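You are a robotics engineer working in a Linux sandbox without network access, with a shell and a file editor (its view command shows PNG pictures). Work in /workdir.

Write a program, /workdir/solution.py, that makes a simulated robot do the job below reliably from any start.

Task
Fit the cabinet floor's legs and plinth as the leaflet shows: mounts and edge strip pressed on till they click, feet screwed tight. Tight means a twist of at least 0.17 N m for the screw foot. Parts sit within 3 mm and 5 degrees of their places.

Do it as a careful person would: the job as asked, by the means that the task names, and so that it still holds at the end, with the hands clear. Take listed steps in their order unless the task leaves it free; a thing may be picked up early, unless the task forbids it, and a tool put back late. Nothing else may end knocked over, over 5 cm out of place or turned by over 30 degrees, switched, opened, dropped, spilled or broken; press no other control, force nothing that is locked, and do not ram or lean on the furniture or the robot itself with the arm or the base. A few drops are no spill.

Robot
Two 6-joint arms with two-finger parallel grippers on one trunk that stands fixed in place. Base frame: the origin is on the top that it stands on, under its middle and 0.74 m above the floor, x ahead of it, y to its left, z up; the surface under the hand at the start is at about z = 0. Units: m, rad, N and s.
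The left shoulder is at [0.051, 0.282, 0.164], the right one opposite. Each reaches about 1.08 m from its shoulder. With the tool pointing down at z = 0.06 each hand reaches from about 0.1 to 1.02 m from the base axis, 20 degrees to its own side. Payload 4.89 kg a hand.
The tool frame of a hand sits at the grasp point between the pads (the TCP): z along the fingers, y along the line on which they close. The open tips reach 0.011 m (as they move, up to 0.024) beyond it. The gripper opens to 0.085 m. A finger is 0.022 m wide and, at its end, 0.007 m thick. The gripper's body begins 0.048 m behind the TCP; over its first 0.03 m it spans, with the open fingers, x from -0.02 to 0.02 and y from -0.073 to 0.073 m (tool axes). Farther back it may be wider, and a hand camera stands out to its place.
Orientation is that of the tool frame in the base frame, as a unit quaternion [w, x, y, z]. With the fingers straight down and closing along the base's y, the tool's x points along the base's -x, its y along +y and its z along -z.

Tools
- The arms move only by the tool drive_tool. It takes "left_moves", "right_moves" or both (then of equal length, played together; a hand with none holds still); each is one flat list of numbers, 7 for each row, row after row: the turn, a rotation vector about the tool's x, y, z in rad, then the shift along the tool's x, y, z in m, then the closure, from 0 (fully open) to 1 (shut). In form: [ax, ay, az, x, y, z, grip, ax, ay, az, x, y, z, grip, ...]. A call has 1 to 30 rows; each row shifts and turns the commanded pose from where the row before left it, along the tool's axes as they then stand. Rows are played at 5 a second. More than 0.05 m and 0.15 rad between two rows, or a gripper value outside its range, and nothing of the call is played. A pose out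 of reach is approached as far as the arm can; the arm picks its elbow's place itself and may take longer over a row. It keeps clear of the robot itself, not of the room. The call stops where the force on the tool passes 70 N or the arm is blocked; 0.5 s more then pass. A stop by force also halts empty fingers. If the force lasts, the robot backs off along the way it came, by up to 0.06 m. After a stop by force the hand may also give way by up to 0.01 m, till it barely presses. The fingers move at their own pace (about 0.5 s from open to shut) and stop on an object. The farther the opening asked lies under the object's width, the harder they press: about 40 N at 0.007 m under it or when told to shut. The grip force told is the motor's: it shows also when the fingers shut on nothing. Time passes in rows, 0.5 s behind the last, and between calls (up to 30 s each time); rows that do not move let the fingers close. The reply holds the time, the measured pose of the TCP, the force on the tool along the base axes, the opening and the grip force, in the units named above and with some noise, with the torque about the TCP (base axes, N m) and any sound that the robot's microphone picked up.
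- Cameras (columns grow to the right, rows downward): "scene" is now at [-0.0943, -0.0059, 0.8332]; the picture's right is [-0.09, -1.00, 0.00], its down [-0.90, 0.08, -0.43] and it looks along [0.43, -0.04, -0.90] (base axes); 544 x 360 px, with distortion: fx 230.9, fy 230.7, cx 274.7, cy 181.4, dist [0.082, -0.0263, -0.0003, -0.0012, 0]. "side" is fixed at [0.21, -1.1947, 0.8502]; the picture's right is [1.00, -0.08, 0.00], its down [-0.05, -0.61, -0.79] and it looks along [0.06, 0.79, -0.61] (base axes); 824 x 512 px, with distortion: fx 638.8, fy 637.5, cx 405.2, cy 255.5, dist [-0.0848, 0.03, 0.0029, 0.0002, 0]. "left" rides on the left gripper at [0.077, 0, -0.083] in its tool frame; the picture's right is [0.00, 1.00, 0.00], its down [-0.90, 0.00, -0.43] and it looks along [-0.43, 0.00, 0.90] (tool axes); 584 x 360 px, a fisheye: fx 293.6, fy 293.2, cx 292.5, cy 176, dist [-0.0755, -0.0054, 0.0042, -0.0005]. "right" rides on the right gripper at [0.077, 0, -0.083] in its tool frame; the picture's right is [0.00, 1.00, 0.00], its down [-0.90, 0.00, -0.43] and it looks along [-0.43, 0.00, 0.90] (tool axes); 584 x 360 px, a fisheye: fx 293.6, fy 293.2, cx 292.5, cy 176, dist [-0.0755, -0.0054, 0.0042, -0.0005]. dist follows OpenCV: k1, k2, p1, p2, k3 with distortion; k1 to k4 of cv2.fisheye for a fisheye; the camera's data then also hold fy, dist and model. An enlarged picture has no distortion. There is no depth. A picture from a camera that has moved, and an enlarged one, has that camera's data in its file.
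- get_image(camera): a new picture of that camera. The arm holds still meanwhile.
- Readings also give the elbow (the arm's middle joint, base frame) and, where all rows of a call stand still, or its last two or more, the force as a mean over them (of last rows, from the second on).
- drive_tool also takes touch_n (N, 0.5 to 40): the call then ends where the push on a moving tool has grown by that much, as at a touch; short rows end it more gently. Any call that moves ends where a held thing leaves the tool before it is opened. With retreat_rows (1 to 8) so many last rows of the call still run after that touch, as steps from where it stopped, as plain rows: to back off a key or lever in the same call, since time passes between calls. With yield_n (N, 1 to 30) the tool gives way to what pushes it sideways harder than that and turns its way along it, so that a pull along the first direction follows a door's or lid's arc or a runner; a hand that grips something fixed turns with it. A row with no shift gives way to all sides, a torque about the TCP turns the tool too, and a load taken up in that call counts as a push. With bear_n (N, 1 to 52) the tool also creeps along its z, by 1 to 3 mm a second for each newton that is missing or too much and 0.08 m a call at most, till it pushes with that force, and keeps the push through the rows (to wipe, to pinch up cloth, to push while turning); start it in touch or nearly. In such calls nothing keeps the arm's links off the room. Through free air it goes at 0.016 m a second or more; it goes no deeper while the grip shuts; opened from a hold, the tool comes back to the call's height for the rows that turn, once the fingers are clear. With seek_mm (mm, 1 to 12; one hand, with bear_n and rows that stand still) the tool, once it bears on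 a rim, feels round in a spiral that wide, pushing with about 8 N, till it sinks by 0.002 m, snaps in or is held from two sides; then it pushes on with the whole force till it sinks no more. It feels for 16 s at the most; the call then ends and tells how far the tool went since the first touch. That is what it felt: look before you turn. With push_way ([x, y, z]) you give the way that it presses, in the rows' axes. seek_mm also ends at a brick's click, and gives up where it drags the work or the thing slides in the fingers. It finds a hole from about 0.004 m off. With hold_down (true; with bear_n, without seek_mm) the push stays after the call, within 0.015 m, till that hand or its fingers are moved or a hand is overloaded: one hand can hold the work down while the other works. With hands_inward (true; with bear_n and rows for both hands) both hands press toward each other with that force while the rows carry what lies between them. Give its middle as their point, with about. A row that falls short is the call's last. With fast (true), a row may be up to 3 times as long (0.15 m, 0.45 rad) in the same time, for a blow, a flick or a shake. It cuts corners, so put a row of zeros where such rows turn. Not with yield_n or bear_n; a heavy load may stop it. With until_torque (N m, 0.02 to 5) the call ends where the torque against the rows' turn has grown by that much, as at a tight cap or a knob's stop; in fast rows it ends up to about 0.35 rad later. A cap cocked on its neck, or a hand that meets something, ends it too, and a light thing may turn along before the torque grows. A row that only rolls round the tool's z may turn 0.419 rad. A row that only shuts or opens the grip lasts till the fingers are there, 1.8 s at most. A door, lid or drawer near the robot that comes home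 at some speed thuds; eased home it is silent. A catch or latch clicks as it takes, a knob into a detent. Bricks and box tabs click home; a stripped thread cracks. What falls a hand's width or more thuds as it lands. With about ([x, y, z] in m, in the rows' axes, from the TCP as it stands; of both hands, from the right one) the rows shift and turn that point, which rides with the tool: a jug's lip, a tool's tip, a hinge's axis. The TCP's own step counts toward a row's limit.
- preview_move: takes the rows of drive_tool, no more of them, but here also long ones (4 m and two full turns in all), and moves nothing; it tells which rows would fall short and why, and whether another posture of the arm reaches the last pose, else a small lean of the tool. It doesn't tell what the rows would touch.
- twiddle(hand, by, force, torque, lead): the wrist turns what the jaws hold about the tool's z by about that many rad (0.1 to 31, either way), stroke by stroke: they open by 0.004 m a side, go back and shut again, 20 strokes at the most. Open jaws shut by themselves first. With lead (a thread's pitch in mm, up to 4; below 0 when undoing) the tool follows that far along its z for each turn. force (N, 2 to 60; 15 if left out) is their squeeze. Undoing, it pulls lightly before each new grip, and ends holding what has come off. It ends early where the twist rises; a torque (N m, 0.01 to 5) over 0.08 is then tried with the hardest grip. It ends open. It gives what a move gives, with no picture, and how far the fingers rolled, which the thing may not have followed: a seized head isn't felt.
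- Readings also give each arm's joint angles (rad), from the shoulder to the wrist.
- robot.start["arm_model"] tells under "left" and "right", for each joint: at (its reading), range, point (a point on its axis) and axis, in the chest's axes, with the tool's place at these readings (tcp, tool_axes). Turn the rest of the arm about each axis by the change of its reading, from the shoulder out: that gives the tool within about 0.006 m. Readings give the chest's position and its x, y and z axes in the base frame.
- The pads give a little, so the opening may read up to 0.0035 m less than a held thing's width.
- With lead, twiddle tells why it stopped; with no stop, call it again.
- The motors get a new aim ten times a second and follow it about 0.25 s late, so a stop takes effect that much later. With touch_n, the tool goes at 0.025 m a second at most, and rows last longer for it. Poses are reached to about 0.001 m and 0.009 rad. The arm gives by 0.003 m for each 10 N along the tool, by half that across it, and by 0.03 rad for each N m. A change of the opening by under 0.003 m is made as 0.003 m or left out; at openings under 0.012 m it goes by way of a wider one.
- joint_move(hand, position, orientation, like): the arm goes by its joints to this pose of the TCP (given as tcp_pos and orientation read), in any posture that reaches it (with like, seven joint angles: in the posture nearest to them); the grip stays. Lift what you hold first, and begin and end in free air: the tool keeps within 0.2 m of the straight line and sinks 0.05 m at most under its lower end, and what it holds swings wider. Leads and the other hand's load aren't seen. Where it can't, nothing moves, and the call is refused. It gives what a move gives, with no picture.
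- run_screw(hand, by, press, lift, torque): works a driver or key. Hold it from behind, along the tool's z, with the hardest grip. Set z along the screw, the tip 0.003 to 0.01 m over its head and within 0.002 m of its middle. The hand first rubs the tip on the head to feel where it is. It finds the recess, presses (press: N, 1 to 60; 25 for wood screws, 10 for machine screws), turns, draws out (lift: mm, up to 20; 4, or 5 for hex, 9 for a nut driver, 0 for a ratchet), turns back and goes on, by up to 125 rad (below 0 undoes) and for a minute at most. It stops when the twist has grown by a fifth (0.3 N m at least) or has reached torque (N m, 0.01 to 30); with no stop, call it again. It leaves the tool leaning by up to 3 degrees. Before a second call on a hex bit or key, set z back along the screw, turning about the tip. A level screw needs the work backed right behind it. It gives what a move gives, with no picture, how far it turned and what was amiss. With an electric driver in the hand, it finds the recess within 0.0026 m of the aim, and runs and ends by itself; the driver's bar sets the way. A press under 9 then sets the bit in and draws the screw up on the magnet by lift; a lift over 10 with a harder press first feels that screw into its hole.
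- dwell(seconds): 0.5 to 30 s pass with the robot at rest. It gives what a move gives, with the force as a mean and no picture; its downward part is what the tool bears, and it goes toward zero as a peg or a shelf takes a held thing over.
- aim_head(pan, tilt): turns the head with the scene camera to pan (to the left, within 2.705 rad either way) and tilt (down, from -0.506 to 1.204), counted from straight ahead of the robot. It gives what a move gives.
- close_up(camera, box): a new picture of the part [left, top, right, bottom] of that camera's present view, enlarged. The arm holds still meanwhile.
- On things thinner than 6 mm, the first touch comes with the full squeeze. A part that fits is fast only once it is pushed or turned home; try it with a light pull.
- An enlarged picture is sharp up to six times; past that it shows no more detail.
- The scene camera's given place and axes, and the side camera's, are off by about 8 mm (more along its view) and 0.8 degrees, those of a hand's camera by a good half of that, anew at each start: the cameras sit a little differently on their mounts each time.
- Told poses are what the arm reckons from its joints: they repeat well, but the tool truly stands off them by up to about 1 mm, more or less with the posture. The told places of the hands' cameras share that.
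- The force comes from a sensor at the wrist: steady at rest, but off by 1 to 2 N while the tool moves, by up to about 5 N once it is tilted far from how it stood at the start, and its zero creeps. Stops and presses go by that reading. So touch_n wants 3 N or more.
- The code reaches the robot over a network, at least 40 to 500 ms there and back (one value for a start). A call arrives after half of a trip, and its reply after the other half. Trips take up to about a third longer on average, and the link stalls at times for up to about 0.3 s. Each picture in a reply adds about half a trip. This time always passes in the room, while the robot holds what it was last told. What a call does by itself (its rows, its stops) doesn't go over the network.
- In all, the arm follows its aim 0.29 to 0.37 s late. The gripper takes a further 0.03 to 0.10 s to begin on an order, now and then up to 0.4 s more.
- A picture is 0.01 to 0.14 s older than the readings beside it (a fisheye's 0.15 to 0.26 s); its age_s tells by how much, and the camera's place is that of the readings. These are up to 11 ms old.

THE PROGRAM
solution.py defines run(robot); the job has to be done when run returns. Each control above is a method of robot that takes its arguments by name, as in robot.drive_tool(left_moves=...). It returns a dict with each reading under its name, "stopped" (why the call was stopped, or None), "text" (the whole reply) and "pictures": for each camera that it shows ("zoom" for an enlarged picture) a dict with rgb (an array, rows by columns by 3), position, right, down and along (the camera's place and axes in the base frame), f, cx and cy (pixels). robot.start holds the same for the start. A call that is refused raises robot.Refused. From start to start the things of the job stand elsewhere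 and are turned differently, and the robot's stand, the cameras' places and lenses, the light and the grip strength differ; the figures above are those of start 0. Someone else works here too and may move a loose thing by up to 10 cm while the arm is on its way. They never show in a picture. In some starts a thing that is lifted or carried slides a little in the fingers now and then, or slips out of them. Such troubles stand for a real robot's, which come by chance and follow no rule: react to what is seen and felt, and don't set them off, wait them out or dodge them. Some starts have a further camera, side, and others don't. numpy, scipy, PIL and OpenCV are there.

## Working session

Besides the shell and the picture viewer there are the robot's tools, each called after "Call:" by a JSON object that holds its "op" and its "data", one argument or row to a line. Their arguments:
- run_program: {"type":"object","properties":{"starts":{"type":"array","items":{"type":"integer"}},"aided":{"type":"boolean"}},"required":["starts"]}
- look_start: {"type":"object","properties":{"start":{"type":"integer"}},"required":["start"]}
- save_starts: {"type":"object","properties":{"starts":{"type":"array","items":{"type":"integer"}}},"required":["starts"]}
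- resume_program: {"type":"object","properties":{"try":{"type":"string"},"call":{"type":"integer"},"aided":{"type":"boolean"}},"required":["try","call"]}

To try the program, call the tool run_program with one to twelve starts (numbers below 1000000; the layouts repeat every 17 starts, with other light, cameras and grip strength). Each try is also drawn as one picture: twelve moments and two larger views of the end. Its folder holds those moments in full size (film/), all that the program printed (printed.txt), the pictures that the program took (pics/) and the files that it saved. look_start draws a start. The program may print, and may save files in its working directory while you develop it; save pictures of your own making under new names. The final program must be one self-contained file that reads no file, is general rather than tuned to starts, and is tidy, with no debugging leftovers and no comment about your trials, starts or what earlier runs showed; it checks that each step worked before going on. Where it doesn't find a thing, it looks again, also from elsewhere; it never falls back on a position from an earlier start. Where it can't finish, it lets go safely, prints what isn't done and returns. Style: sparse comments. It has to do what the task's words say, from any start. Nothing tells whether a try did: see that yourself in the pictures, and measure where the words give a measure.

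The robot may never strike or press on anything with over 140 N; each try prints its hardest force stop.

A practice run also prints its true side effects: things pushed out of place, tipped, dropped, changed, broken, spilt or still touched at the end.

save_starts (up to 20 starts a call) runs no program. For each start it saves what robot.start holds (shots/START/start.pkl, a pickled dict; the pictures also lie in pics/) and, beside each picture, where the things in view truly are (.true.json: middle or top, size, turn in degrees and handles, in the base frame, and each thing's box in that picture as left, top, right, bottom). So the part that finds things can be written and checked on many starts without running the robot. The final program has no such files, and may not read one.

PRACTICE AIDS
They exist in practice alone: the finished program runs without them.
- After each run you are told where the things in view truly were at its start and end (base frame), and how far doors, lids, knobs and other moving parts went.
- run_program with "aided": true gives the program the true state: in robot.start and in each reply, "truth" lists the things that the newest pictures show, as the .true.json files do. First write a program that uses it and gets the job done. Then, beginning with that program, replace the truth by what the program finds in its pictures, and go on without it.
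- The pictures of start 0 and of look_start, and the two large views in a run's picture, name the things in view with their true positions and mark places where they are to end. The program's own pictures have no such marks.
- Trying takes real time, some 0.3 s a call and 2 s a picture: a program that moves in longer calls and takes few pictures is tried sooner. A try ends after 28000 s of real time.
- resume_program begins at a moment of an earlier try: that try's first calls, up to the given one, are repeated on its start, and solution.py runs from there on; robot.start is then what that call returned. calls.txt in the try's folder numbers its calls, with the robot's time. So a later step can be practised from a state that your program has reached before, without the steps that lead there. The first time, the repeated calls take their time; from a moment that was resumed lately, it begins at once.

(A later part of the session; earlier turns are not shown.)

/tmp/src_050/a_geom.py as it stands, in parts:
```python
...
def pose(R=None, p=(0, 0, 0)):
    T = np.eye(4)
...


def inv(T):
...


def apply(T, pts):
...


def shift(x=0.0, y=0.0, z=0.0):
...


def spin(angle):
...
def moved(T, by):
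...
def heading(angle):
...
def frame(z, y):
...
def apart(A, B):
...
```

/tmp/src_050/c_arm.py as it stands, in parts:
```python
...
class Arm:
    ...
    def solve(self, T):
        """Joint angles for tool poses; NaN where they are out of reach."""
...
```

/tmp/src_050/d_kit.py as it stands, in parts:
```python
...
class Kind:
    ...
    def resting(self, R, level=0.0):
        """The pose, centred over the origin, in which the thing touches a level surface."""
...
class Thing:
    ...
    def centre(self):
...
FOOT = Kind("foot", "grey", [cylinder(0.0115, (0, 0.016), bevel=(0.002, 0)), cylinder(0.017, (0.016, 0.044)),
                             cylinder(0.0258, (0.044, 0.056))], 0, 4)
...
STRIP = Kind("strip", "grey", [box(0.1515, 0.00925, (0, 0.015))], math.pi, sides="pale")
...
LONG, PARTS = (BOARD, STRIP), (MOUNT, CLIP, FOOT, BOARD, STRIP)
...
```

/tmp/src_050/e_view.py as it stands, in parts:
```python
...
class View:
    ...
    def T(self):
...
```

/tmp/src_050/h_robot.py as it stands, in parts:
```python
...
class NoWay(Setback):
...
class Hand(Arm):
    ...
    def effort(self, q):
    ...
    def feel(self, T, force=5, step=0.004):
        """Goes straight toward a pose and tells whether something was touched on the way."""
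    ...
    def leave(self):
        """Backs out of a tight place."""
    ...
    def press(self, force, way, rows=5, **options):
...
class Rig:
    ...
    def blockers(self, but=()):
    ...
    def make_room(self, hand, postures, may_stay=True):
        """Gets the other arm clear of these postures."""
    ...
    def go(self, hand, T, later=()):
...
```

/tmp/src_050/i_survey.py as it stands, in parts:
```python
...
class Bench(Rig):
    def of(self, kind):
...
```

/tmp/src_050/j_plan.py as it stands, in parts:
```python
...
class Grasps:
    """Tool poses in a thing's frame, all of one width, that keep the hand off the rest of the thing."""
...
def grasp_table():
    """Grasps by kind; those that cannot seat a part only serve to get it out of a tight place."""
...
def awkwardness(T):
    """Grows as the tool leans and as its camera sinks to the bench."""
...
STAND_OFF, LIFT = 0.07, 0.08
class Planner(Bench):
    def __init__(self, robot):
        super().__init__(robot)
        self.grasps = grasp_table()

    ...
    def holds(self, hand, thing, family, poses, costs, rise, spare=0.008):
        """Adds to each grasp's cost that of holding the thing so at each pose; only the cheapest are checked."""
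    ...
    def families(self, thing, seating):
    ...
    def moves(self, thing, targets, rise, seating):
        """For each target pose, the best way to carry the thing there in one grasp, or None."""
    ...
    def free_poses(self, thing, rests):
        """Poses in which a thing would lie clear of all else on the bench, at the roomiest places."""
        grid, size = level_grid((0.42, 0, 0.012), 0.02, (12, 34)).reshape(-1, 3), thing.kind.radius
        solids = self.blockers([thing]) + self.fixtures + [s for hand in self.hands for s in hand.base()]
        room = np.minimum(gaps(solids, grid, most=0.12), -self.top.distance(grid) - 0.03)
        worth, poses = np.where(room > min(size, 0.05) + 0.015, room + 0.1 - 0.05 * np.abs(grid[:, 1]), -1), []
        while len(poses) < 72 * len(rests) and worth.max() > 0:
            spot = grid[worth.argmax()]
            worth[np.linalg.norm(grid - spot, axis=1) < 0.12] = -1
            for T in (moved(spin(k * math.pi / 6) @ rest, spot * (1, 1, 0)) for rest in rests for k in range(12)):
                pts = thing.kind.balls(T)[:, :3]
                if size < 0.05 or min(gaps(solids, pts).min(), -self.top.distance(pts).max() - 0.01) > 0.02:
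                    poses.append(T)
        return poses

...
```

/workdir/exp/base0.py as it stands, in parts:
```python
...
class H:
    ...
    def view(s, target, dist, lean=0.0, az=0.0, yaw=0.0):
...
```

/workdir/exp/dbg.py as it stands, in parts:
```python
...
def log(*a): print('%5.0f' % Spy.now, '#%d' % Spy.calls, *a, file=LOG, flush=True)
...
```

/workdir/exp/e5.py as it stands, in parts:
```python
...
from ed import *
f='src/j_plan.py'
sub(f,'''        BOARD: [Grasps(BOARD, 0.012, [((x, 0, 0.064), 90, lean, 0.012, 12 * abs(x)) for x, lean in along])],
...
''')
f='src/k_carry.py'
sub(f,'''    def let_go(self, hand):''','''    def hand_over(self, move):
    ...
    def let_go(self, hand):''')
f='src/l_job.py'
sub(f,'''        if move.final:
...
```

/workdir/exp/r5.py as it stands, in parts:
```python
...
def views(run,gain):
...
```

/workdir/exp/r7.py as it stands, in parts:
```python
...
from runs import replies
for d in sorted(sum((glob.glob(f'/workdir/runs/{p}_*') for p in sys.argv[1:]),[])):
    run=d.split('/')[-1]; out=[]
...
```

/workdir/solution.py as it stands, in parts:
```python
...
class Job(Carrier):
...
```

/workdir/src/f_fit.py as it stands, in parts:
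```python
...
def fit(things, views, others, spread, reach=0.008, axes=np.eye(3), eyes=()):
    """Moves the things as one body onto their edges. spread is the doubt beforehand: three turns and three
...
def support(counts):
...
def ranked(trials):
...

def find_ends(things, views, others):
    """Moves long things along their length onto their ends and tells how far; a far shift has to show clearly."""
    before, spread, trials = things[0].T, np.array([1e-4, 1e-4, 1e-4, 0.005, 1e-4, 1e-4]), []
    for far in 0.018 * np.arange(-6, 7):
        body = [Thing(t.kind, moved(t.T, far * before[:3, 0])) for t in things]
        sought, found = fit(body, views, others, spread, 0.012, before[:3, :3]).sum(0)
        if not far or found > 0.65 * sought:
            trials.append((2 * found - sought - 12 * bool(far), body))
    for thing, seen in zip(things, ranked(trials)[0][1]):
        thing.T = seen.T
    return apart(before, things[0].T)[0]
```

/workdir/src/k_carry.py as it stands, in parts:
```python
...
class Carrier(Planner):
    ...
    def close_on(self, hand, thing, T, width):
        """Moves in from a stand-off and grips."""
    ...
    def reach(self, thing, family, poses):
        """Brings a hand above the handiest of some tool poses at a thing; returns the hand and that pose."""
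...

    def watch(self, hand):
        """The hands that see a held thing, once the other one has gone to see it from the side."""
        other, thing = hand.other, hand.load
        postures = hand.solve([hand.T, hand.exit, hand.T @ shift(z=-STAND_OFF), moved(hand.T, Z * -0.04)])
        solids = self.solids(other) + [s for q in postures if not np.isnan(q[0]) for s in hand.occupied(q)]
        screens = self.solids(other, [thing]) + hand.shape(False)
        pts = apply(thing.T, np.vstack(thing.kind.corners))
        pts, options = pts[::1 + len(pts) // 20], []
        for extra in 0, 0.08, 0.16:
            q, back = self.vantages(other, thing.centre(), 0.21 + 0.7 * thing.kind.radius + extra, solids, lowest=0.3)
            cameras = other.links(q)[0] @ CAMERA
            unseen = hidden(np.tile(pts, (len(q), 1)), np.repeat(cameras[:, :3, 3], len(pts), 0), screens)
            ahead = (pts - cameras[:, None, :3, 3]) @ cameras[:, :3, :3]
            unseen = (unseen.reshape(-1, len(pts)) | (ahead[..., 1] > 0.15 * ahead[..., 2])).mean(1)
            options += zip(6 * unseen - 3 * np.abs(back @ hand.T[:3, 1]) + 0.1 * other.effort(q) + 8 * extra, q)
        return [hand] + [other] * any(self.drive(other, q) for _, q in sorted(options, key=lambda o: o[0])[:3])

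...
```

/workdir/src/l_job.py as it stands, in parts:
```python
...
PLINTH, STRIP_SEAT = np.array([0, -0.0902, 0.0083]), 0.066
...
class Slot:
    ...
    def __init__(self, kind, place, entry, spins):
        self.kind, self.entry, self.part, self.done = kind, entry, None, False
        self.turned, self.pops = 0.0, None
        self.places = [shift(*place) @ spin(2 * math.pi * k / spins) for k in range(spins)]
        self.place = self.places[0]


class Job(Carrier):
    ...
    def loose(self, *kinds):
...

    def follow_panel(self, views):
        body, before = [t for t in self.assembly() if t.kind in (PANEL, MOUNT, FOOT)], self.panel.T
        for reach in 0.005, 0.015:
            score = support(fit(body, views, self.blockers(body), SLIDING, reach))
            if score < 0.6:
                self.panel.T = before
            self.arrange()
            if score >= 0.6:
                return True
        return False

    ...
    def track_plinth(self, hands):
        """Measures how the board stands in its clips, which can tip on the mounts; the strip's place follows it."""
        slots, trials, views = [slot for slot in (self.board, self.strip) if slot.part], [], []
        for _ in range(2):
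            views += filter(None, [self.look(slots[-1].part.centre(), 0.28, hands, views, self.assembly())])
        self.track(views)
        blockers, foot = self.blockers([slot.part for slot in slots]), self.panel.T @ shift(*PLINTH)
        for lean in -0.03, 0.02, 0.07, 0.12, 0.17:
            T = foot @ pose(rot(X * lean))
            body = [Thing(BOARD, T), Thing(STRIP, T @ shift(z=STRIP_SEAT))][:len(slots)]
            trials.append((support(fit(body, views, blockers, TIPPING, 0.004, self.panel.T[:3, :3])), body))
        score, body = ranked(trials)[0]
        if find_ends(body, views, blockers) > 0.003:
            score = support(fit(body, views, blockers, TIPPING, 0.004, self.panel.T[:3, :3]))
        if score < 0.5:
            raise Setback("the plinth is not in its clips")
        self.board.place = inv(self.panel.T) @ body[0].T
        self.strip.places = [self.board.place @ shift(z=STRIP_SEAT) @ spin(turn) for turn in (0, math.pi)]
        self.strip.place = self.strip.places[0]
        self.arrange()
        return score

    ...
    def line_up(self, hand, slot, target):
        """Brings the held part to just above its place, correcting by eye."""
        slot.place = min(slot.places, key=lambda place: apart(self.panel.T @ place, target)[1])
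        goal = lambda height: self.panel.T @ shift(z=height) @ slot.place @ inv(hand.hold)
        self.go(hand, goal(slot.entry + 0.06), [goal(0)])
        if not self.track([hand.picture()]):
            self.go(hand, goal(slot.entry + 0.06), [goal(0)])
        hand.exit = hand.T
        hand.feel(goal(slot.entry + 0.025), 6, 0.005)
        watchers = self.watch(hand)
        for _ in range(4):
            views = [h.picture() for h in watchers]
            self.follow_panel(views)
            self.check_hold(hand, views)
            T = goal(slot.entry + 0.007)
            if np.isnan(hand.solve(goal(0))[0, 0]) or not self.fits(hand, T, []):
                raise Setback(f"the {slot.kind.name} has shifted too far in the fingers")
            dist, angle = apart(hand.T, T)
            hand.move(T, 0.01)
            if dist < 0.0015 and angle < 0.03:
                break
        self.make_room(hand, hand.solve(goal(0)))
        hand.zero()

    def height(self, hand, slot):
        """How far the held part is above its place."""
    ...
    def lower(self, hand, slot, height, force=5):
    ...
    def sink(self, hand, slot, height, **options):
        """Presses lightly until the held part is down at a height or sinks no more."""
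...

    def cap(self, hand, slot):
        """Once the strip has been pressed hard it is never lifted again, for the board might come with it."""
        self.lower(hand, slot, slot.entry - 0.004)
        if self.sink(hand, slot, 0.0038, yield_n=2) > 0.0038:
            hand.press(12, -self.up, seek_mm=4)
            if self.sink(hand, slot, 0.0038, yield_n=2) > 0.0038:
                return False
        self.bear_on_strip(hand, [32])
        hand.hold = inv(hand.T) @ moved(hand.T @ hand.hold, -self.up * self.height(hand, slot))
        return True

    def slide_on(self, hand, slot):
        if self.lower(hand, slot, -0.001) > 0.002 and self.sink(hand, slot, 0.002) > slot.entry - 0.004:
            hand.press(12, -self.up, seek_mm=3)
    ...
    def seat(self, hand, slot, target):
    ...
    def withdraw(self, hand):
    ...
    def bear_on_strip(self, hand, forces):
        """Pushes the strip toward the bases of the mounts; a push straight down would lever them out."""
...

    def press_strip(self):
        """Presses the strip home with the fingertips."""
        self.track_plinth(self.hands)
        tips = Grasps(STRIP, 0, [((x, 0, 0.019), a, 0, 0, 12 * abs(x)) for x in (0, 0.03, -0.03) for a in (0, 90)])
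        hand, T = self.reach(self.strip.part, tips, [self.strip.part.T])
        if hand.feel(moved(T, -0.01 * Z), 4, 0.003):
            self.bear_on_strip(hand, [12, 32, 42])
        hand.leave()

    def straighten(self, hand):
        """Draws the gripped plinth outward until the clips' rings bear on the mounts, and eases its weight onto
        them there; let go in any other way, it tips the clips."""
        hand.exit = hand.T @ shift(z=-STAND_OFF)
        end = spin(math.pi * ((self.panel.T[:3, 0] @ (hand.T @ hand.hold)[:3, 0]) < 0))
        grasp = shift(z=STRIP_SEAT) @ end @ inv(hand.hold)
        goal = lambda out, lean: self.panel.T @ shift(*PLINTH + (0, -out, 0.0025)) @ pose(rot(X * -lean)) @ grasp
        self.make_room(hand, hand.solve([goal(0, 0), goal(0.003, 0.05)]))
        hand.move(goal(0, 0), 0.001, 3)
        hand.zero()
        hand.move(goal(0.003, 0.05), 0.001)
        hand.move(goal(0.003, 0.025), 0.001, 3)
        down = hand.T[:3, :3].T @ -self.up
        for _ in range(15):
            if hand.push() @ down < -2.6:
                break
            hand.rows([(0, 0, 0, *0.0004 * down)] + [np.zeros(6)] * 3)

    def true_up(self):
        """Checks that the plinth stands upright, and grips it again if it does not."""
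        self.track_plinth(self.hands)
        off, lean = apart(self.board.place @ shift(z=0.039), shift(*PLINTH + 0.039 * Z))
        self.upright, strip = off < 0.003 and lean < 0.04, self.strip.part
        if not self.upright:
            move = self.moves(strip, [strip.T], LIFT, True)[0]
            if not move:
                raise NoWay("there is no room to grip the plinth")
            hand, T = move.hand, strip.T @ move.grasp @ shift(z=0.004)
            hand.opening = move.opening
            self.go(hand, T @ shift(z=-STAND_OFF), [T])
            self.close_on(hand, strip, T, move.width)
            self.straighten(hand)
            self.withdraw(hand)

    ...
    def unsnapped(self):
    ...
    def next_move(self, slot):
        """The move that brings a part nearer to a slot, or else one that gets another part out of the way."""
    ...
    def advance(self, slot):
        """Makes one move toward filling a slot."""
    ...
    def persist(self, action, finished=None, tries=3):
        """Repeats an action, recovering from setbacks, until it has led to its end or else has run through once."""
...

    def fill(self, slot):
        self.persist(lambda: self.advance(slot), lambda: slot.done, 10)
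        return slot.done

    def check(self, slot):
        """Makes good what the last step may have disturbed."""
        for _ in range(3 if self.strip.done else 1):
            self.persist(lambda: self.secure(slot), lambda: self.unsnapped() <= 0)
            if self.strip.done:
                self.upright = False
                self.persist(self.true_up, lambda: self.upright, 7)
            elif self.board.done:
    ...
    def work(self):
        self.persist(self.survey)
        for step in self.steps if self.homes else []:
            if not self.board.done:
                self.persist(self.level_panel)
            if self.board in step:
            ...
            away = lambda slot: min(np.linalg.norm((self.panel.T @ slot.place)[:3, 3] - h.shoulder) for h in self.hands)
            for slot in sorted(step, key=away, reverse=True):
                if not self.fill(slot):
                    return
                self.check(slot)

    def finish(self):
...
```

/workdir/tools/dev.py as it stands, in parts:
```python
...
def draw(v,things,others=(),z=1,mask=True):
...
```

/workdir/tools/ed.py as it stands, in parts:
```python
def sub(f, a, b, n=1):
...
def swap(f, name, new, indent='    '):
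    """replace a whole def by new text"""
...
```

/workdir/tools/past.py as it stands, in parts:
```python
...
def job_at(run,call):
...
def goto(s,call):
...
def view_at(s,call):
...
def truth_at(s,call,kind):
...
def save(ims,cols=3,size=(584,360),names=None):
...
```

```bash
cd /workdir && export OMP_NUM_THREADS=1; for r in $(ls -d runs/*_start{1,18,35,52,69,86} 2>/dev/null | tail -4); do echo $r; grep -E "next_move.* foot" $r/log.txt | cut -c1-170; done; cat > /tmp/t2.py <<'E'
import sys; sys.path.insert(0,'/workdir/tools')
from past import *
s=job_at('051_start103',436)
f=s.loose(FOOT)[0]
t=min(truth_at(s,440,FOOT),key=lambda t:np.linalg.norm(t.centre()-(0.26,0.38,0.02))); 
f.T=moved(spin(math.radians(-94))@FOOT.rests[1],(0.26,0.38,0))
slot=[k for k in s.feet if not k.part][0]; targets=[s.panel.T@p for p in slot.places]; rise=slot.entry+0.06
print('target',targets[0][:3,3])
for hand,fam in s.families(f,True):
    c=s.holds(hand,f,fam,targets,fam.cost,rise); k=np.isfinite(c.min(0)); 
    print(hand.side,'seat grasps',k.sum(),sorted(set(np.round(np.degrees(np.arccos(-fam.T[k,2,2]))))), c.min())
poses=s.free_poses(f,FOOT.stable); print(len(poses), np.unique(np.round([apply(p,FOOT.middle)[:2] for p in poses],2),axis=0))
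ms=s.moves(f,poses,LIFT,False)
import collections
print(collections.Counter((round(p[2,2],1),m is not None) for p,m in zip(poses,ms)))
for hand,fam in s.families(f,False):
    c=s.holds(hand,f,fam,[f.T],fam.cost,LIFT,0.014)[0]; k=np.isfinite(c)
    print(hand.side,fam.width,k.sum(),sorted(set(np.round(np.degrees(np.arccos(-fam.T[k,2,2]))))))
E
python /tmp/t2.py
```

```text
runs/041_start52
  471 #232 next_move right foot (196.0,158.0,27.2) cost 1.0 w51 lean 0,0 FINAL to (342.2,-143.5,55.3) 
  580 #284 next_move right foot (343.6,-593.8,27.8) cost 1.0 w51 lean 0,0 FINAL to (137.6,-95.8,55.2) 
  710 #349 next_move right foot (108.7,223.7,27.2) cost 1.0 w51 lean 0,0 FINAL to (318.9,-244.6,55.6) 
  816 #400 next_move right foot (192.5,-580.2,27.7) cost 22.9 w34 lean 46,62 detour to (543.1,-526.7,11.1) 
  851 #414 next_move right foot (520.3,-541.4,19.3) cost 2.8 w51 lean 22,50 FINAL to (114.9,-196.8,55.8) 
runs/046_start69
  562 #277 next_move right foot (195.0,158.0,26.7) cost 1.1 w51 lean 0,0 FINAL to (342.2,-143.9,54.7) 
  635 #315 next_move right foot (342.0,-594.3,27.2) cost 1.1 w51 lean 0,0 FINAL to (342.2,-143.9,54.7) 
  738 #366 next_move right foot (318.1,-14.4,27.8) cost 1.0 w51 lean 0,0 FINAL to (137.5,-96.0,55.5) 
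  865 #432 next_move right foot (107.6,224.9,26.1) cost 1.0 w51 lean 0,0 FINAL to (317.9,-245.6,54.8) 
  971 #483 next_move right foot (191.3,-578.7,28.1) cost 23.9 w34 lean 43,65 detour to (523.1,-526.7,11.2) 
 1004 #497 next_move right foot (500.1,-540.1,19.0) cost 2.8 w51 lean 22,50 FINAL to (113.8,-196.5,55.6) 
runs/047_start1
runs/049_start86
  468 #234 next_move right foot (195.9,159.4,27.3) cost 1.0 w51 lean 0,0 FINAL to (342.0,-143.1,56.3) 
  573 #288 next_move right foot (343.7,-593.6,28.0) cost 1.0 w51 lean 0,0 FINAL to (137.4,-97.5,55.4) 
  701 #353 next_move right foot (107.5,226.1,27.3) cost 1.0 w51 lean 0,0 FINAL to (319.3,-244.6,55.4) 
  800 #403 next_move right foot (193.5,-579.5,28.5) cost 23.2 w34 lean 43,65 detour to (523.1,-526.7,11.2) 
  834 #417 next_move right foot (499.3,-540.9,19.2) cost 2.8 w51 lean 22,50 FINAL to (115.2,-199.4,55.4) 
target [ 0.1149 -0.1973  0.0563]
left seat grasps 72 [np.float64(0.0)] 0.3357505777476728
right seat grasps 72 [np.float64(0.0)] 0.38946256173844884
576 [[0.26 0.38]
 [0.38 0.42]
 [0.48 0.34]
 [0.5  0.22]
 [0.6  0.36]
 [0.62 0.24]]
Counter({(np.float64(0.3), True): 248, (np.float64(0.3), False): 184, (np.float64(1.0), False): 72, (np.float64(-1.0), True): 48, (np.float64(-1.0), False): 24})
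left 0.0516 0 []
left 0.034 25 [np.float64(87.0), np.float64(96.0), np.float64(105.0), np.float64(114.0), np.float64(123.0), np.float64(131.0), np.float64(134.0), np.float64(137.0)]
left 0.012 14 [np.float64(90.0)]
right 0.0516 0 []
right 0.034 20 [np.float64(78.0), np.float64(87.0), np.float64(96.0), np.float64(105.0), np.float64(114.0)]
right 0.012 10 [np.float64(90.0)]
```

```bash
cd /workdir && export OMP_NUM_THREADS=1; cat > /tmp/t3.py <<'E'
import sys; sys.path.insert(0,'/workdir/tools')
from past import *
s=job_at('051_start95',491)
ims=[]
for c in 490,491:
    v=view_at(s,c); st=truth_at(s,491,STRIP)[0]; goto(s,491); h=s.hands[1]
    T=shift(*st.centre())@pose(frame(h.T[:3,:3]@(0,0,-1),h.T[:3,1]))@shift(*-STRIP.middle); t=Thing(STRIP,T)
    print(support(fit([t],[v],s.blockers(s.of(STRIP)),np.array([.02,.01,.01,.0001,.001,.001]),0.004,T[:3,:3])))
    ims+=[cv2.resize(np.uint8(v.rgb/256),None,fx=1.5,fy=1.5,interpolation=cv2.INTER_CUBIC),draw(v,[t],s.blockers(s.of(STRIP)),1.5,False)]
save(ims,2,(876,540))
E
python /tmp/t3.py
```

```text
0.9484536082474226
0.908256880733945
```

View /workdir/v/a.png

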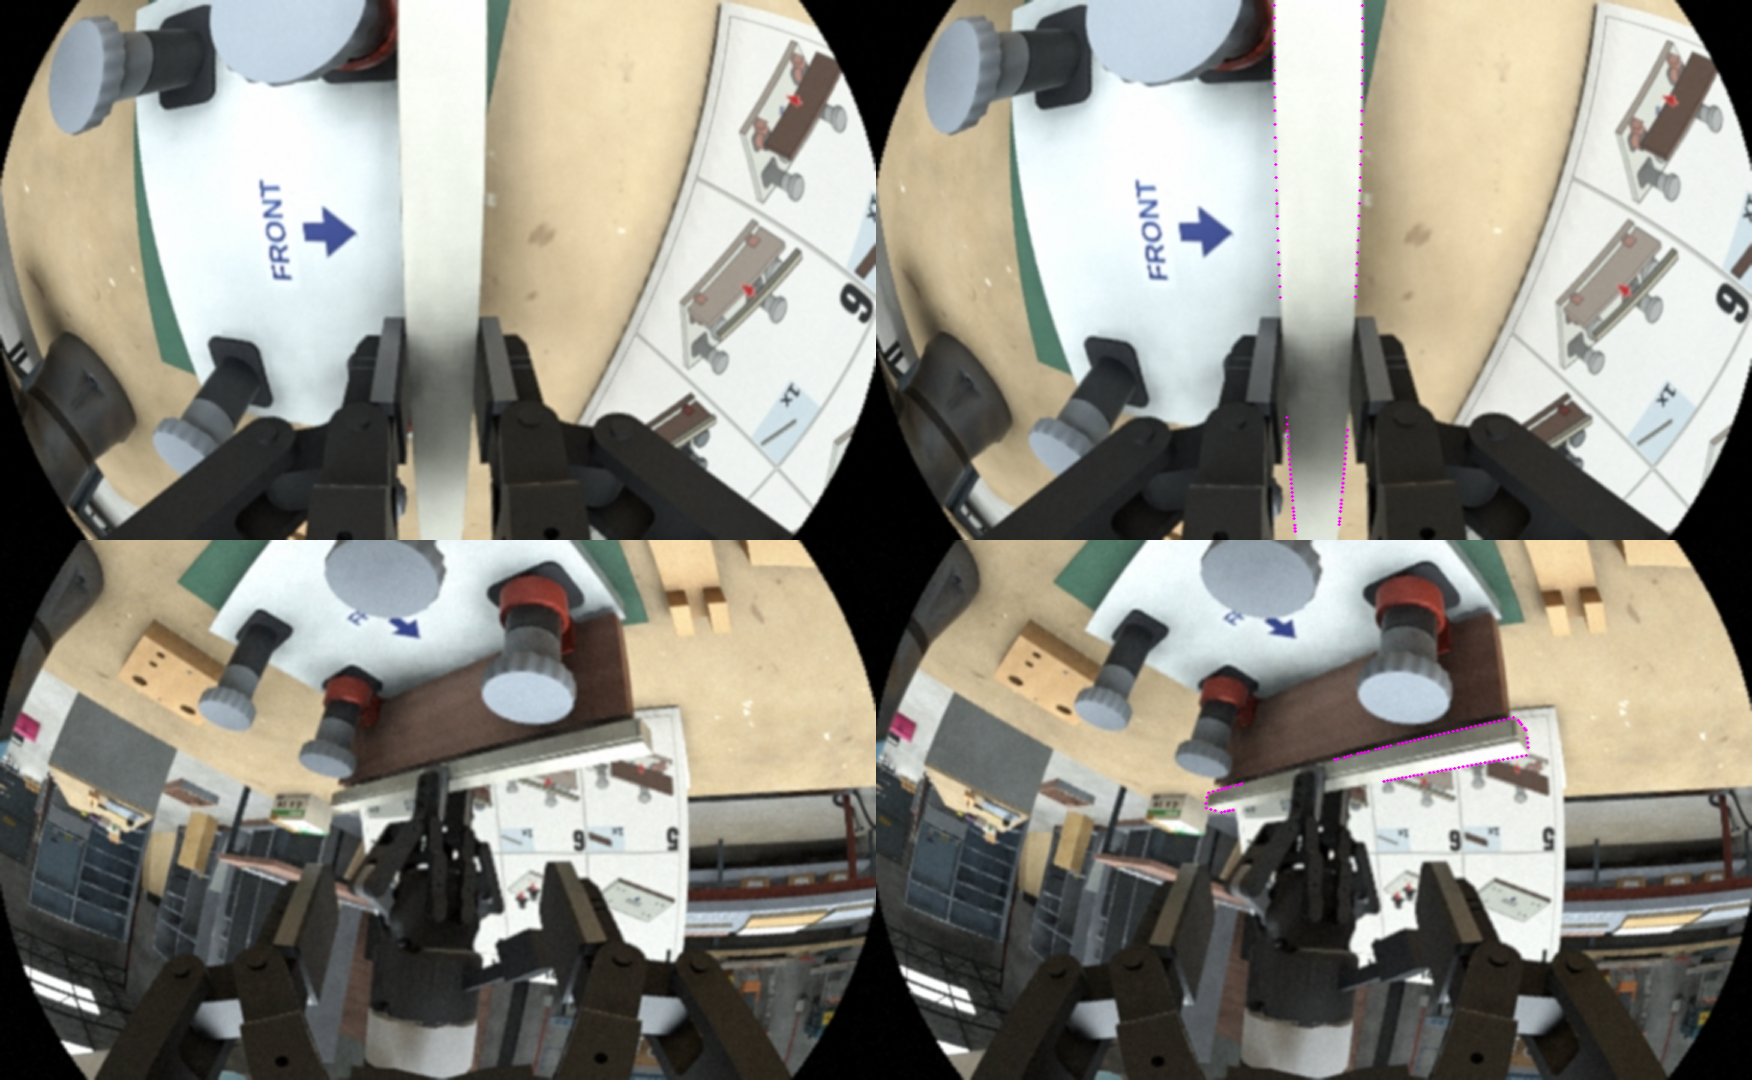

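```bash
cd /workdir && export OMP_NUM_THREADS=1; cat > exp/r9.py <<'E'
"""how the strip went on: python exp/r9.py RUNNO..."""
import sys,glob,re,math
import numpy as np
for d in sorted(sum((glob.glob(f'/workdir/runs/{p}_*') for p in sys.argv[1:]),[])):
    try: L=open(d+'/log.txt').read().split('\n')
    except OSError: continue
    strip=False; out=[]; holds=[]; yaw=0
    for l in L:
        m=re.match(r' *\d+ #(\d+) +(\S+) (.*)',l)
        if not m: continue
        n,r=m[2],m[3]
        if n=='follow_panel': yaw=math.radians(float(r.split(' at ')[-1].split()[1])) if ' at (' in r else yaw
        if n=='next_move': strip='strip' in r and 'FINAL' in r; holds=[]
        if not strip: continue
        if n=='watch': w=re.findall(r'\((.*?)\)',r); out.append('W'+(str([int(float(x)) for x in w[0].split(',')]).replace(' ','') if w else '-'))
        if n=='check_hold' and 'err (' in r:
            e,h=[np.array(eval(x)) for x in re.findall(r'\((.*?)\)',r)[:2]]
            holds.append('%.0f/%.1f,%.1f'%(h[0],e[0]*math.cos(yaw)+e[1]*math.sin(yaw),-e[0]*math.sin(yaw)+e[1]*math.cos(yaw)))
        if n=='lower': out.append(' '.join(holds[:1]+holds[1:][-1:])); holds=[]; h0=float(re.findall(r'\((.*?)\)',r)[0]); z0=z; out.append('|')
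        if n in 'lr':
            z=eval(re.findall(r' p (\(.*?\))',r)[0])[2]
            if out and 'bear_n' in r and out[-1]!='END': out.append('%s%s:%.1f%s'%('S' if 'seek' in r else '',re.findall(r"bear_n': (\d+)",r)[0],h0+z-z0,'*' if 'HEARD' in r else ''))
        if n=='cap': out.append(r.split()[0][0]+(' END' if 0 else ''))
        if n=='fill': strip=False; out.append('loose '+r.split()[4])
    print(d.split('/')[-1][:3],d.split('start')[1],' '.join(out)[:210])
E
python exp/r9.py 046 048 049 050 051
```

```text
046 68 W[13,316,6] W[12,315,3] W[50,304,-70] -63/-0.9,-0.4 -2/-0.7,0.1 | 10:0.3 32:-1.8* 2:-1.6 T loose 0
046 69 W[-193,-247,-27] W[-195,-247,-27] W[-3,298,-108] -50/-1.4,0.5 -132/0.2,0.4 | 10:-3.6 32:-4.8 2:-3.7 T loose 1
046 70 W[13,315,24] W[13,315,25] W[-16,307,-68] 62/0.1,0.7 0/0.3,0.1 | 10:-0.1 32:-4.1* 2:-4.1 T loose 0
046 71 loose 0
046 72 W[26,284,-136] 0/-0.6,-0.5 1/-0.5,-0.8 | 10:1.7 32:-2.4* 2:-2.1 T loose 0
046 73 W[-10,-316,8] W[-9,-316,7] W[-21,-307,-68] -89/1.1,1.7 0/-0.8,0.1 | 10:-0.5 32:-3.6* 2:-3.5 T loose 0
046 74 
046 75 W[-38,306,-67] 2/0.5,0.6 2/-0.0,0.6 | 10:-1.0 32:-2.3* 2:-2.3 T loose 0
048 10 
048 2 
048 4 
048 8 
049 76 W[-20,-306,-71] 0/0.8,0.5 -1/-0.2,-0.4 | 10:1.2 32:0.4* 2:0.4 T loose 0
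049 77 W[-117,256,-142] 8/1.0,-0.3 7/0.6,0.1 | 10:11.4 S12:6.5 10:6.4 F W[-31,-230,-215] 6/-0.2,-0.8 7/-0.6,-0.5 | 10:1.5 32:0.3* 2:0.5 T loose 0
049 78 W[158,240,-130] -0/0.0,-0.5 1/-0.5,-0.5 | 10:0.5 32:-3.6* 2:-3.4 T loose 0
049 79 W[-25,218,-227] -0/-0.4,-0.4 0/0.3,-0.4 | 10:1.4 32:-0.1* 2:0.2 T loose 0
049 80 W[18,284,-137] 1/-0.4,-0.9 0/0.1,-0.6 | 10:0.2 32:-2.9* 2:-2.8 T loose 0
049 81 W[-14,-217,-229] 1/0.3,0.2 1/0.0,0.6 | 10:-1.1 32:-1.8* 2:-1.4 T loose 0
049 82 W[-173,339,-108] 6/-0.9,-0.2 6/0.8,0.3 | 10:-0.4 32:-3.0* 2:-2.6 T loose 0
049 83 W[-9,-289,-131] -3/-0.8,-0.4 -4/0.6,-0.6 | 10:1.2 32:-1.8* 2:-1.1 T loose 0
049 84 W[-19,-309,-67] -1/0.3,1.0 0/-0.8,0.4 | 10:1.2 32:0.0* 2:0.3 T loose 0
049 85 W[-52,-304,-72] 0/-0.1,0.7 -1/-0.7,0.3 | 10:0.8 32:-2.9* 2:-2.8 T loose 0
049 86 W[-231,146,-159] -0/0.1,-0.1 -1/0.6,0.5 | 10:0.2 32:-1.4* 2:-1.1 T loose 0
049 87 
050 87 W[11,-285,-136] 2/71.6,1.0 13/61.0,0.8 | 10:6.1 10:6.0 S12:5.7 10:5.6 F W[9,-280,-146] 14/61.1,-0.0 13/61.8,1.0 | 10:9.8 S12:6.4 10:6.4 F W[15,-278,-148] 13/62.2,-0.4 17/59.5,0.1 | 10:8.4 S12:4.6 10:4.6 F W[-6,
050 88 W[21,284,-138] 0/-1.1,-0.7 0/-1.1,-0.3 | 10:1.1 32:-0.2* 2:0.2 T loose 0
050 89 W[-32,-307,-70] -2/2.0,-1.0 -2/1.4,-0.3 | 10:11.0 S12:-0.1 10:-0.3 32:-1.8* 2:-1.7 T loose 0
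050 90 W[74,261,-162] -35/0.9,-0.1 -35/-0.1,0.2 | 10:0.3 32:-1.4* 2:-1.0 T loose 0
050 91 W[11,262,-176] 1/-0.1,0.7 2/-0.3,0.6 | 10:1.5 32:-0.2* 2:0.5 T loose 0
050 92 W[43,-305,-69] 0/-0.4,0.5 -0/-0.9,0.5 | 10:-0.1 32:-3.1* 2:-3.3 T loose 0
050 93 W[-13,315,-7] W[-14,316,-7] W[16,264,-170] 63/-0.1,1.4 1/0.2,0.4 | 10:1.1 32:0.2* 2:0.4 T loose 0
050 94 W[48,302,-73] -0/-0.5,1.1 0/0.7,1.3 | 10:0.4 32:-2.6* 2:-1.0 T loose 0
050 95 W[88,-260,-157] 24/0.5,0.1 24/-0.2,-0.4 | 10:1.3 32:-3.1* 2:-2.0 T loose 1
050 96 W[19,-216,-228] 3/-0.0,0.4 2/1.1,0.2 | 10:1.1 32:-0.2* 2:0.5 T loose 0
050 97 W[21,285,-134] 0/-0.3,0.3 0/-0.1,0.1 | 10:-0.6 32:-3.8* 2:-3.9 T loose 0
050 98 W[5,308,-66] 1/1.0,-0.3 0/0.3,-0.0 | 10:0.7 32:-0.2* 2:0.3 T loose 0
051 100 W[-8,-286,-136] -11/6.9,0.3 -4/0.6,0.5 | 10:0.1 32:-2.8* 2:-2.5 T loose 0
051 101 W[-164,-229,-141] 1/-0.3,-0.1 -6/6.0,-0.9 | 10:5.1 10:5.0 S12:4.6 10:4.6 F W[-163,-226,-148] 0/1.1,-0.8 0/-0.1,-0.1 | 10:-0.4 32:-1.5* 2:-1.0 T loose 0
051 102 W[-52,-304,-66] 0/-0.6,-0.1 0/0.1,-0.1 | 10:1.3 32:-0.2* 2:0.2 T loose 0
051 103 
051 104 W[10,-287,-133] 0/0.4,1.2 0/0.9,0.9 | 10:0.4 32:-3.3* 2:-2.8 T loose 0
051 105 W[-20,-308,-66] -0/0.7,-0.1 -0/0.9,-0.1 | 10:0.3 32:-1.7* 2:-1.8 T loose 0
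051 106 W[-34,-307,-67] -3/0.5,0.0 -2/0.1,0.3 | 10:-0.2 32:-2.0* 2:-2.1 T loose 0
051 107 W[-143,245,-140] -36/0.3,0.3 -36/0.7,0.8 | 10:8.2 S12:-3.1 10:-3.4 32:-7.0* 2:-6.7 T loose 0
051 87 W[12,-285,-137] 1/-0.3,0.2 1/0.1,-0.2 | 10:-0.4 32:-3.1* 2:-3.0 T loose 0
051 89 W[-31,-307,-66] -3/0.8,-0.5 -2/1.2,-0.6 | 10:10.1 S12:-0.9 10:-1.1 32:-2.4* 2:-2.5 T loose 0
051 95 W[225,-207,-83] -1/-0.1,-0.2 6/-5.8,-0.3 | 10:4.3 10:4.2 S12:3.1 10:3.0 32:-4.1 2:-3.2 T loose 1
051 99 W[-11,-317,26] W[-10,-314,25] W[49,304,-74] 122/0.4,-0.2 1/0.1,0.0 | 10:0.8 32:-0.6* 2:-0.2 T loose 0
```

```bash
cd /workdir && python - <<'E'
import sys; sys.path.insert(0,'tools')
from ed import *
swap('src/f_fit.py','find_ends','''
def find_ends(things, views, others):
    """Moves long things along their length onto their ends and tells how far; a far shift has to show clearly."""
    before, spread, trials = things[0].T, np.array([1e-4, 1e-4, 1e-4, 0.005, 1e-4, 1e-4]), []
    for far in 0.018 * np.arange(-6, 7):
        body = [Thing(t.kind, moved(t.T, far * before[:3, 0])) for t in things]
        sought, found = fit(body, views, others, spread, 0.012, before[:3, :3]).sum(0)
        if not far or found > 0.65 * sought and apart(before, body[0].T)[0] > 0.011:
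            trials.append((2 * found - sought - 15 * bool(far), body))
    for thing, seen in zip(things, ranked(trials)[0][1]):
        thing.T = seen.T
    return apart(before, things[0].T)[0]
''',0)
# watcher
sub('src/k_carry.py','''    def watch(self, hand):
        """The hands that see a held thing, once the other one has gone to see it from the side."""
        other, thing = hand.other, hand.load
''','''    def watch(self, hand, unlike=()):
        """The hands that see a held thing, once the other one has gone to see it from the side, if possible not
        from where other views were taken."""
        other, thing = hand.other, hand.load
''')
sub('src/k_carry.py','''            options += zip(6 * unseen - 3 * np.abs(back @ hand.T[:3, 1]) + 0.1 * other.effort(q) + 8 * extra, q)
''','''            square = np.abs(back @ hand.T[:3, 1]) * (5 if thing.kind in LONG else 3)
            stale = sum(np.linalg.norm(cameras[:, :3, 3] - view.T[:3, 3], axis=1) < 0.08 for view in unlike)
            options += zip(6 * unseen - square + stale + 0.1 * other.effort(q) + 8 * extra, q)
''')
sub('src/l_job.py','self.turned, self.pops = 0.0, None','self.turned, self.pops, self.views = 0.0, None, []')
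sub('src/l_job.py','watchers = self.watch(hand)','watchers = self.watch(hand, slot.views)')
sub('src/l_job.py','''        self.make_room(hand, hand.solve(goal(0)))
''','''        slot.views = slot.views[-3:] + views[1:]
        self.make_room(hand, hand.solve(goal(0)))
''')
swap('src/l_job.py','cap','''
    def cap(self, hand, slot):
        """A strip that stays high rests on the board with its side; one that sinks half way, with its end wall."""
        self.lower(hand, slot, slot.entry - 0.004)
        if self.sink(hand, slot, 0.0025, yield_n=2) > 0.007:
            hand.press(12, -self.up, seek_mm=4)
            self.sink(hand, slot, 0.0025, yield_n=2)
        if self.height(hand, slot) > 0.0025:
            return False
        self.bear_on_strip(hand, [32])
        hand.hold = inv(hand.T) @ moved(hand.T @ hand.hold, -self.up * self.height(hand, slot))
        return True
''')
swap('src/l_job.py','press_strip','''
    def press_strip(self):
        """Presses the strip home with the fingertips; if it has never clicked, it is taken off and put on anew."""
        self.track_plinth(self.hands)
        slot = self.strip
        tips = Grasps(STRIP, 0, [((x, 0, 0.019), a, 0, 0, 12 * abs(x)) for x in (0, 0.03, -0.03) for a in (0, 90)])
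        hand, T = self.reach(slot.part, tips, [slot.part.T])
        if hand.feel(moved(T, -0.01 * Z), 4, 0.003):
            self.bear_on_strip(hand, [12, 32, 42])
        hand.leave()
        if slot.pops is None and self.unsnapped() > 0:
            self.track_plinth(self.hands)
            hand, target = self.grip_strip(), slot.part.T
            hand.load, hand.origin, slot.part, slot.done = slot.part, self.homes[STRIP], None, False
            hand.leave()
            self.track_plinth([hand.other])
            self.seat(hand, slot, target)

    def grip_strip(self):
        strip = self.strip.part
        move = self.moves(strip, [strip.T], LIFT, True)[0]
        if not move:
            raise NoWay("there is no room to grip the plinth")
        hand, T = move.hand, strip.T @ move.grasp @ shift(z=0.004)
        hand.opening = move.opening
        self.go(hand, T @ shift(z=-STAND_OFF), [T])
        self.close_on(hand, strip, T, move.width)
        return hand
''')
swap('src/l_job.py','true_up','''
    def true_up(self):
        """Checks that the plinth stands upright, and grips it again if it does not."""
        self.track_plinth(self.hands)
        off, lean = apart(self.board.place @ shift(z=0.039), shift(*PLINTH + 0.039 * Z))
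        self.upright = off < 0.003 and lean < 0.04
        if not self.upright:
            hand = self.grip_strip()
            self.straighten(hand)
            self.withdraw(hand)
''')
swap('src/l_job.py','fill','''
    def fill(self, slot):
        for _ in range(3):
            self.persist(lambda: self.advance(slot), lambda: slot.done, 10)
            if not slot.done:
                break
            self.check(slot)
            if slot.done:
                break
        return slot.done
''')
sub('src/l_job.py','''            for slot in sorted(step, key=away, reverse=True):
                if not self.fill(slot):
                    return
                self.check(slot)
''','''            if not all(self.fill(slot) for slot in sorted(step, key=away, reverse=True)):
                return
''')
# planner
sub('src/j_plan.py','self.grasps = grasp_table()','self.grasps, self.dice = grasp_table(), np.random.default_rng(0)')
sub('src/j_plan.py','worth[np.linalg.norm(grid - spot, axis=1) < 0.12] = -1','worth[np.linalg.norm(grid - spot, axis=1) < 0.14] = -1')
swap('src/j_plan.py','detour','''
    def onward(self, thing, poses, targets, rise):
        """The cost of carrying a thing on to a target from each of some poses that differ in place and heading."""
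        best = np.full(len(poses), np.inf)
        for hand, family in self.families(thing, True):
            leaning = np.minimum(awkwardness(poses[0] @ family.T), 99)
            costs = self.holds(hand, thing, family, targets, family.cost + 0.4 + leaning, rise).min(0) - leaning
            best = np.minimum(best, self.holds(hand, thing, family, poses, costs, LIFT, 0.014).min(1))
        return best

    def detour(self, thing, targets, rise, coming=()):
        """A move that sets the thing down where it is easier to carry to a target, past things still to come.
        Among places with no way onward chance has a say, so that the same one is not tried again and again."""
        for rests in thing.kind.stable, [thing.kind.resting(thing.T[:3, :3])]:
            poses = self.free_poses(thing, rests)
            moves = [m for m in self.moves(thing, poses, LIFT, False) if m] if poses else []
            if moves:
                break
        else:
            return None
        poses, present = np.array([m.target for m in moves]), self.things
        onward = 20 - 5 * poses[:, 2, 2] + self.dice.random(len(poses)) * bool(targets)
        self.things = [*present, *coming]
        for rest in rests if targets else []:
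            alike = np.abs(poses[:, 2, :3] - rest[2, :3]).max(1) < 0.001
            if alike.any():
                onward[alike] = np.minimum(onward[alike], self.onward(thing, poses[alike], targets, rise))
        self.things = present
        for move, cost in zip(moves, onward):
            move.cost, move.final = move.cost + cost, False
        return min(moves, key=lambda m: m.cost)
''')
E
cat exp/p1.py; grep -n '.\{121,\}' src/*.py
```

```text
"""planner Monte Carlo: a dropped thing in each rest near its place; is there a chain of moves to its slot?"""
import sys,time,collections; sys.path[:0]=['/workdir/tools']
from past import *
K=NS[sys.argv[1]]; N=int(sys.argv[2]); rng=np.random.default_rng(int(sys.argv[3]) if len(sys.argv)>3 else 0)
runs=['041_start%d'%n for n in range(44,56)]+['046_start%d'%n for n in range(68,74)]
idx={MOUNT:(0,2),CLIP:(3,4),FOOT:(5,8),BOARD:(9,9),STRIP:(10,10)}[K]; res=collections.defaultdict(list); bad=[]
jobs={}
for n in range(N):
    run=runs[rng.integers(len(runs))]; cks=sorted(int(f.split('_')[-1][:-4]) for f in glob.glob(f'runs/{run}/ck_*.pkl'))
    s=job_at(run,cks[rng.integers(idx[0],idx[1]+1)]); s.homes={t.kind:t.T for t in s.things}
    slot=[k for k in s.slots if k.kind is K and not k.part][0]; L=s.loose(K)
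    if not L: print("none",run); continue
    t=L[rng.integers(len(L))]
    s.things=[x for x in s.things if x is t or x not in L]; r=n%len(K.rests); home=t.centre()*(1,1,0)
    if K is BOARD: r=2
    for _ in range(200):
        T=moved(spin(rng.uniform(0,6.28) if K not in LONG else yaw_of(t.T)+rng.normal()*0.2+math.pi*rng.integers(2))@K.rests[r],home+np.r_[rng.normal(size=2)*0.05,0]); pts=K.balls(T)[:,:3]
        if gaps(s.blockers([t])+s.fixtures+POST+[b for h in s.hands for b in h.base()],pts).min()>0 and s.top.distance(pts).max()<0: break
    else: continue
    s.strip.places=[s.board.place@shift(z=STRIP_SEAT)@spin(a) for a in (0,math.pi)]
    t.T=T; chain=[]; t0=time.time()
    for _ in range(6):
        m=s.next_move(slot)
        if not m: chain.append('X'); break
        chain.append(('F' if m.final else 'd' if m.thing is t else 'o')+'%d'%(1000*m.width))
        if m.final: break
        m.thing.T=m.target
    ok=chain[-1][0]=='F'; res[r].append(' '.join(chain))
    if not ok: bad.append((run,r,np.int32(1000*apply(T,K.middle)),chain)); pickle.dump((run,K.name,[(x.kind.name,x.T) for x in s.things],T),open('/tmp/bad_%s_%d.pkl'%(K.name,len(bad)),'wb'))
for r in sorted(res): print(K.name,r,dict(collections.Counter(res[r])))
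for b in bad: print(b)
```

```bash
cd /workdir && python - <<'E'
import sys; sys.path.insert(0,'tools')
from ed import *
swap('src/l_job.py','fill','''
    def fill(self, slot):
        """Fits a part, and does so again if the check has taken it off."""
        for _ in range(3):
            self.persist(lambda: self.advance(slot), lambda: slot.done, 10)
            if not slot.done:
                return False
            self.check(slot)
            if slot.done:
                return True
        return False
''')
E
export OMP_NUM_THREADS=1; cat > /tmp/t2.py <<'E'
import sys,time; sys.path.insert(0,'/workdir/tools')
from past import *
s=job_at('051_start103',436)
f=s.loose(FOOT)[0]; slot=[k for k in s.feet if not k.part][0]
for T in moved(spin(math.radians(-94))@FOOT.rests[1],(0.26,0.38,0)), moved(FOOT.rests[2],(0.1017,-0.6157,0)):
    f.T=T
    for _ in range(4):
        t=time.time(); m=s.next_move(slot); print(m.hand.side,m.final,round(m.cost,1),m.width,m.target[:3,3].round(2),m.target[2,2].round(1),'%.1fs'%(time.time()-t))
        if m.final: break
        f.T=m.target
E
python /tmp/t2.py; (timeout 520 python exp/p1.py FOOT 60 5 > /tmp/p1f.txt 2>&1 &); timeout 520 python exp/p1.py MOUNT 60 5; sleep 5; cat /tmp/p1f.txt
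```

```text
right False 4.4 0.034 [0.52 0.21 0.01] 0.3 3.4s
right True 2.7 0.0516 [ 0.11 -0.2   0.06] 1.0 0.3s
right False 7.1 0.034 [ 0.64 -0.45  0.01] 0.3 2.5s
right True 2.8 0.0516 [ 0.11 -0.2   0.06] 1.0 0.2s
none 041_start45
mount 0 {'d58 F34': 1, 'd34 F34': 7, 'd58 d34 F34': 1, 'd61 d34 F34': 1}
mount 1 {'F34': 9, 'd34 F34': 1}
mount 2 {'F34': 9, 'd34 F34': 1}
mount 3 {'d61 F34': 1, 'd34 F34': 4, 'F34': 2, 'd10 F34': 2, 'X': 1}
mount 4 {'d58 d10 d34 F34': 1, 'd58 d34 F34': 1, 'd58 F34': 4, 'd58 d10 F34': 2, 'd10 d58 F34': 1, 'd58 d58 F34': 1}
mount 5 {'F34': 4, 'd34 F34': 5}
('046_start73', 3, array([199, 318,  24], dtype=int32), ['X'])
foot 0 {'F51': 20}
foot 1 {'F51': 16, 'd34 F51': 3, 'd12 F51': 1}
foot 2 {'d34 F51': 20}
```

```bash
cd /workdir && ls runs/051_start95/ck_* runs/051_start103/ck_*; cat > exp/inj.py <<'E'

_cap = Job.cap; _first = [True]
def cap(s, hand, slot):
    if _first[0]:
        _first[0] = False
        hand.move(moved(hand.T, 0.006 * s.panel.T[:3, 0]))
        hand.hold = inv(hand.T) @ moved(hand.T @ hand.hold, -0.004 * Z)
    return _cap(s, hand, slot)
Job.cap = cap
E
echo /workdir/runs/051_start95/ck_470.pkl > exp/resume.txt; python tools/build.py zz exp/dbg.py exp/inj.py; grep -c "" solution.py; sed -n 1,12p tools/build.py
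```

```text
runs/051_start103/ck_114.pkl
runs/051_start103/ck_153.pkl
runs/051_start103/ck_205.pkl
runs/051_start103/ck_225.pkl
runs/051_start103/ck_246.pkl
runs/051_start103/ck_298.pkl
runs/051_start103/ck_363.pkl
runs/051_start103/ck_415.pkl
runs/051_start103/ck_87.pkl
runs/051_start95/ck_1091.pkl
runs/051_start95/ck_111.pkl
runs/051_start95/ck_150.pkl
runs/051_start95/ck_188.pkl
runs/051_start95/ck_208.pkl
runs/051_start95/ck_228.pkl
runs/051_start95/ck_278.pkl
runs/051_start95/ck_343.pkl
runs/051_start95/ck_396.pkl
runs/051_start95/ck_446.pkl
runs/051_start95/ck_470.pkl
runs/051_start95/ck_69.pkl
2473
import glob,sys
def source(extra=(), upto='zz'):
    files=[f for f in sorted(glob.glob('/workdir/src/*.py')) if f.split('/')[-1][0]<=upto]
    return ''.join(open(f).read() for f in files+list(extra))
def load(upto='zz', extra=()):
    ns={}
    for f in [f for f in sorted(glob.glob('/workdir/src/*.py')) if f.split('/')[-1][0]<=upto]+list(extra):
        exec(compile(open(f).read(),f,'exec'),ns)
    ns['flat_pose'] = lambda x, y, z, yaw: ns['pose'](ns['rot'](ns['Z'] * yaw), (x, y, z))
    return ns
if __name__=='__main__':
    upto=sys.argv[1] if len(sys.argv)>1 else 'zz'
```

Call:
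{"op": "resume_program", "data": {
  "try": "051_start95",
  "call": 470,
  "aided": true
}}

```text
start 95: the program ran to its end; ended at 1170 s after 27 calls; force stops 0; side effects: pl seal is still touched; picture: runs/052_start95/film.png
truly, at the start (base frame, m): cabinet floor panel middle [0.349, -0.161, 0.012], turned 100.0 degrees; plinth clip middle [0.489, 0.134, 0.015], turned 62.0 degrees; plinth clip middle [0.414, -0.456, 0.015], turned 173.0 degrees; plinth board middle [0.34, 0.06, 0.047], turned 0.0 degrees; leg mount middle [0.182, -0.133, 0.02], turned 99.0 degrees; screw foot middle [0.104, 0.086, 0.028], turned -134.0 degrees; leg mount middle [0.527, -0.458, 0.02], turned 119.0 degrees; screw foot middle [0.424, -0.598, 0.028], turned -77.0 degrees; leg mount middle [0.272, 0.295, 0.02], turned 61.0 degrees; screw foot middle [0.625, 0.13, 0.028], turned 17.0 degrees; leg mount middle [0.184, -0.248, 0.02], turned 25.0 degrees; screw foot middle [0.152, -0.567, 0.028], turned -78.0 degrees; plinth edge strip middle [0.357, -0.374, 0.008], turned -6.0 degrees; leaflet middle [0.655, -0.186, 0.133], turned -91.0 degrees; taped screw carton middle [0.71, -0.7, 0.03], turned -98.0 degrees
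truly, at the end (base frame, m): cabinet floor panel middle [0.348, -0.161, 0.012], turned 100.0 degrees; plinth clip middle [0.395, -0.046, 0.042], turned 100.0 degrees; plinth clip middle [0.432, -0.252, 0.042], turned 100.0 degrees; plinth board middle [0.44, -0.144, 0.067], turned -80.0 degrees; leg mount middle [0.38, -0.048, 0.041], turned 100.0 degrees; screw foot middle [0.418, -0.255, 0.083], turned -121.0 degrees; leg mount middle [0.418, -0.255, 0.041], turned 100.0 degrees; screw foot middle [0.38, -0.048, 0.083], turned 14.0 degrees; leg mount middle [0.316, -0.274, 0.041], turned -81.0 degrees; screw foot middle [0.278, -0.067, 0.083], turned 33.0 degrees; leg mount middle [0.278, -0.067, 0.041], turned 100.0 degrees; screw foot middle [0.316, -0.274, 0.083], turned 72.0 degrees; plinth edge strip middle [0.444, -0.143, 0.139], turned -80.0 degrees; leaflet middle [0.655, -0.186, 0.133], turned -91.0 degrees
 ~~~~~~~~~~^^^^^^^^^^^^
  File "solution.py", line 2226, in carry
    self.seat(move.hand, slot, move.target)
    ~~~~~~~~~^^^^^^^^^^^^^^^^^^^^^^^^^^^^^^
  File "solution.py", line 2402, in new
    try: out = old(s, *a, **k)
               ~~~^^^^^^^^^^^^
  File "solution.py", line 2027, in seat
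    self.line_up(hand, slot, target)
    ~~~~~~~~~~~~^^^^^^^^^^^^^^^^^^^^
  File "solution.py", line 1954, in line_up
    watchers = self.watch(hand, slot.views)
  File "solution.py", line 2405, in new
    text = show(s, out, *a, **k)
TypeError: <lambda>() takes 3 positional arguments but 4 were given
```

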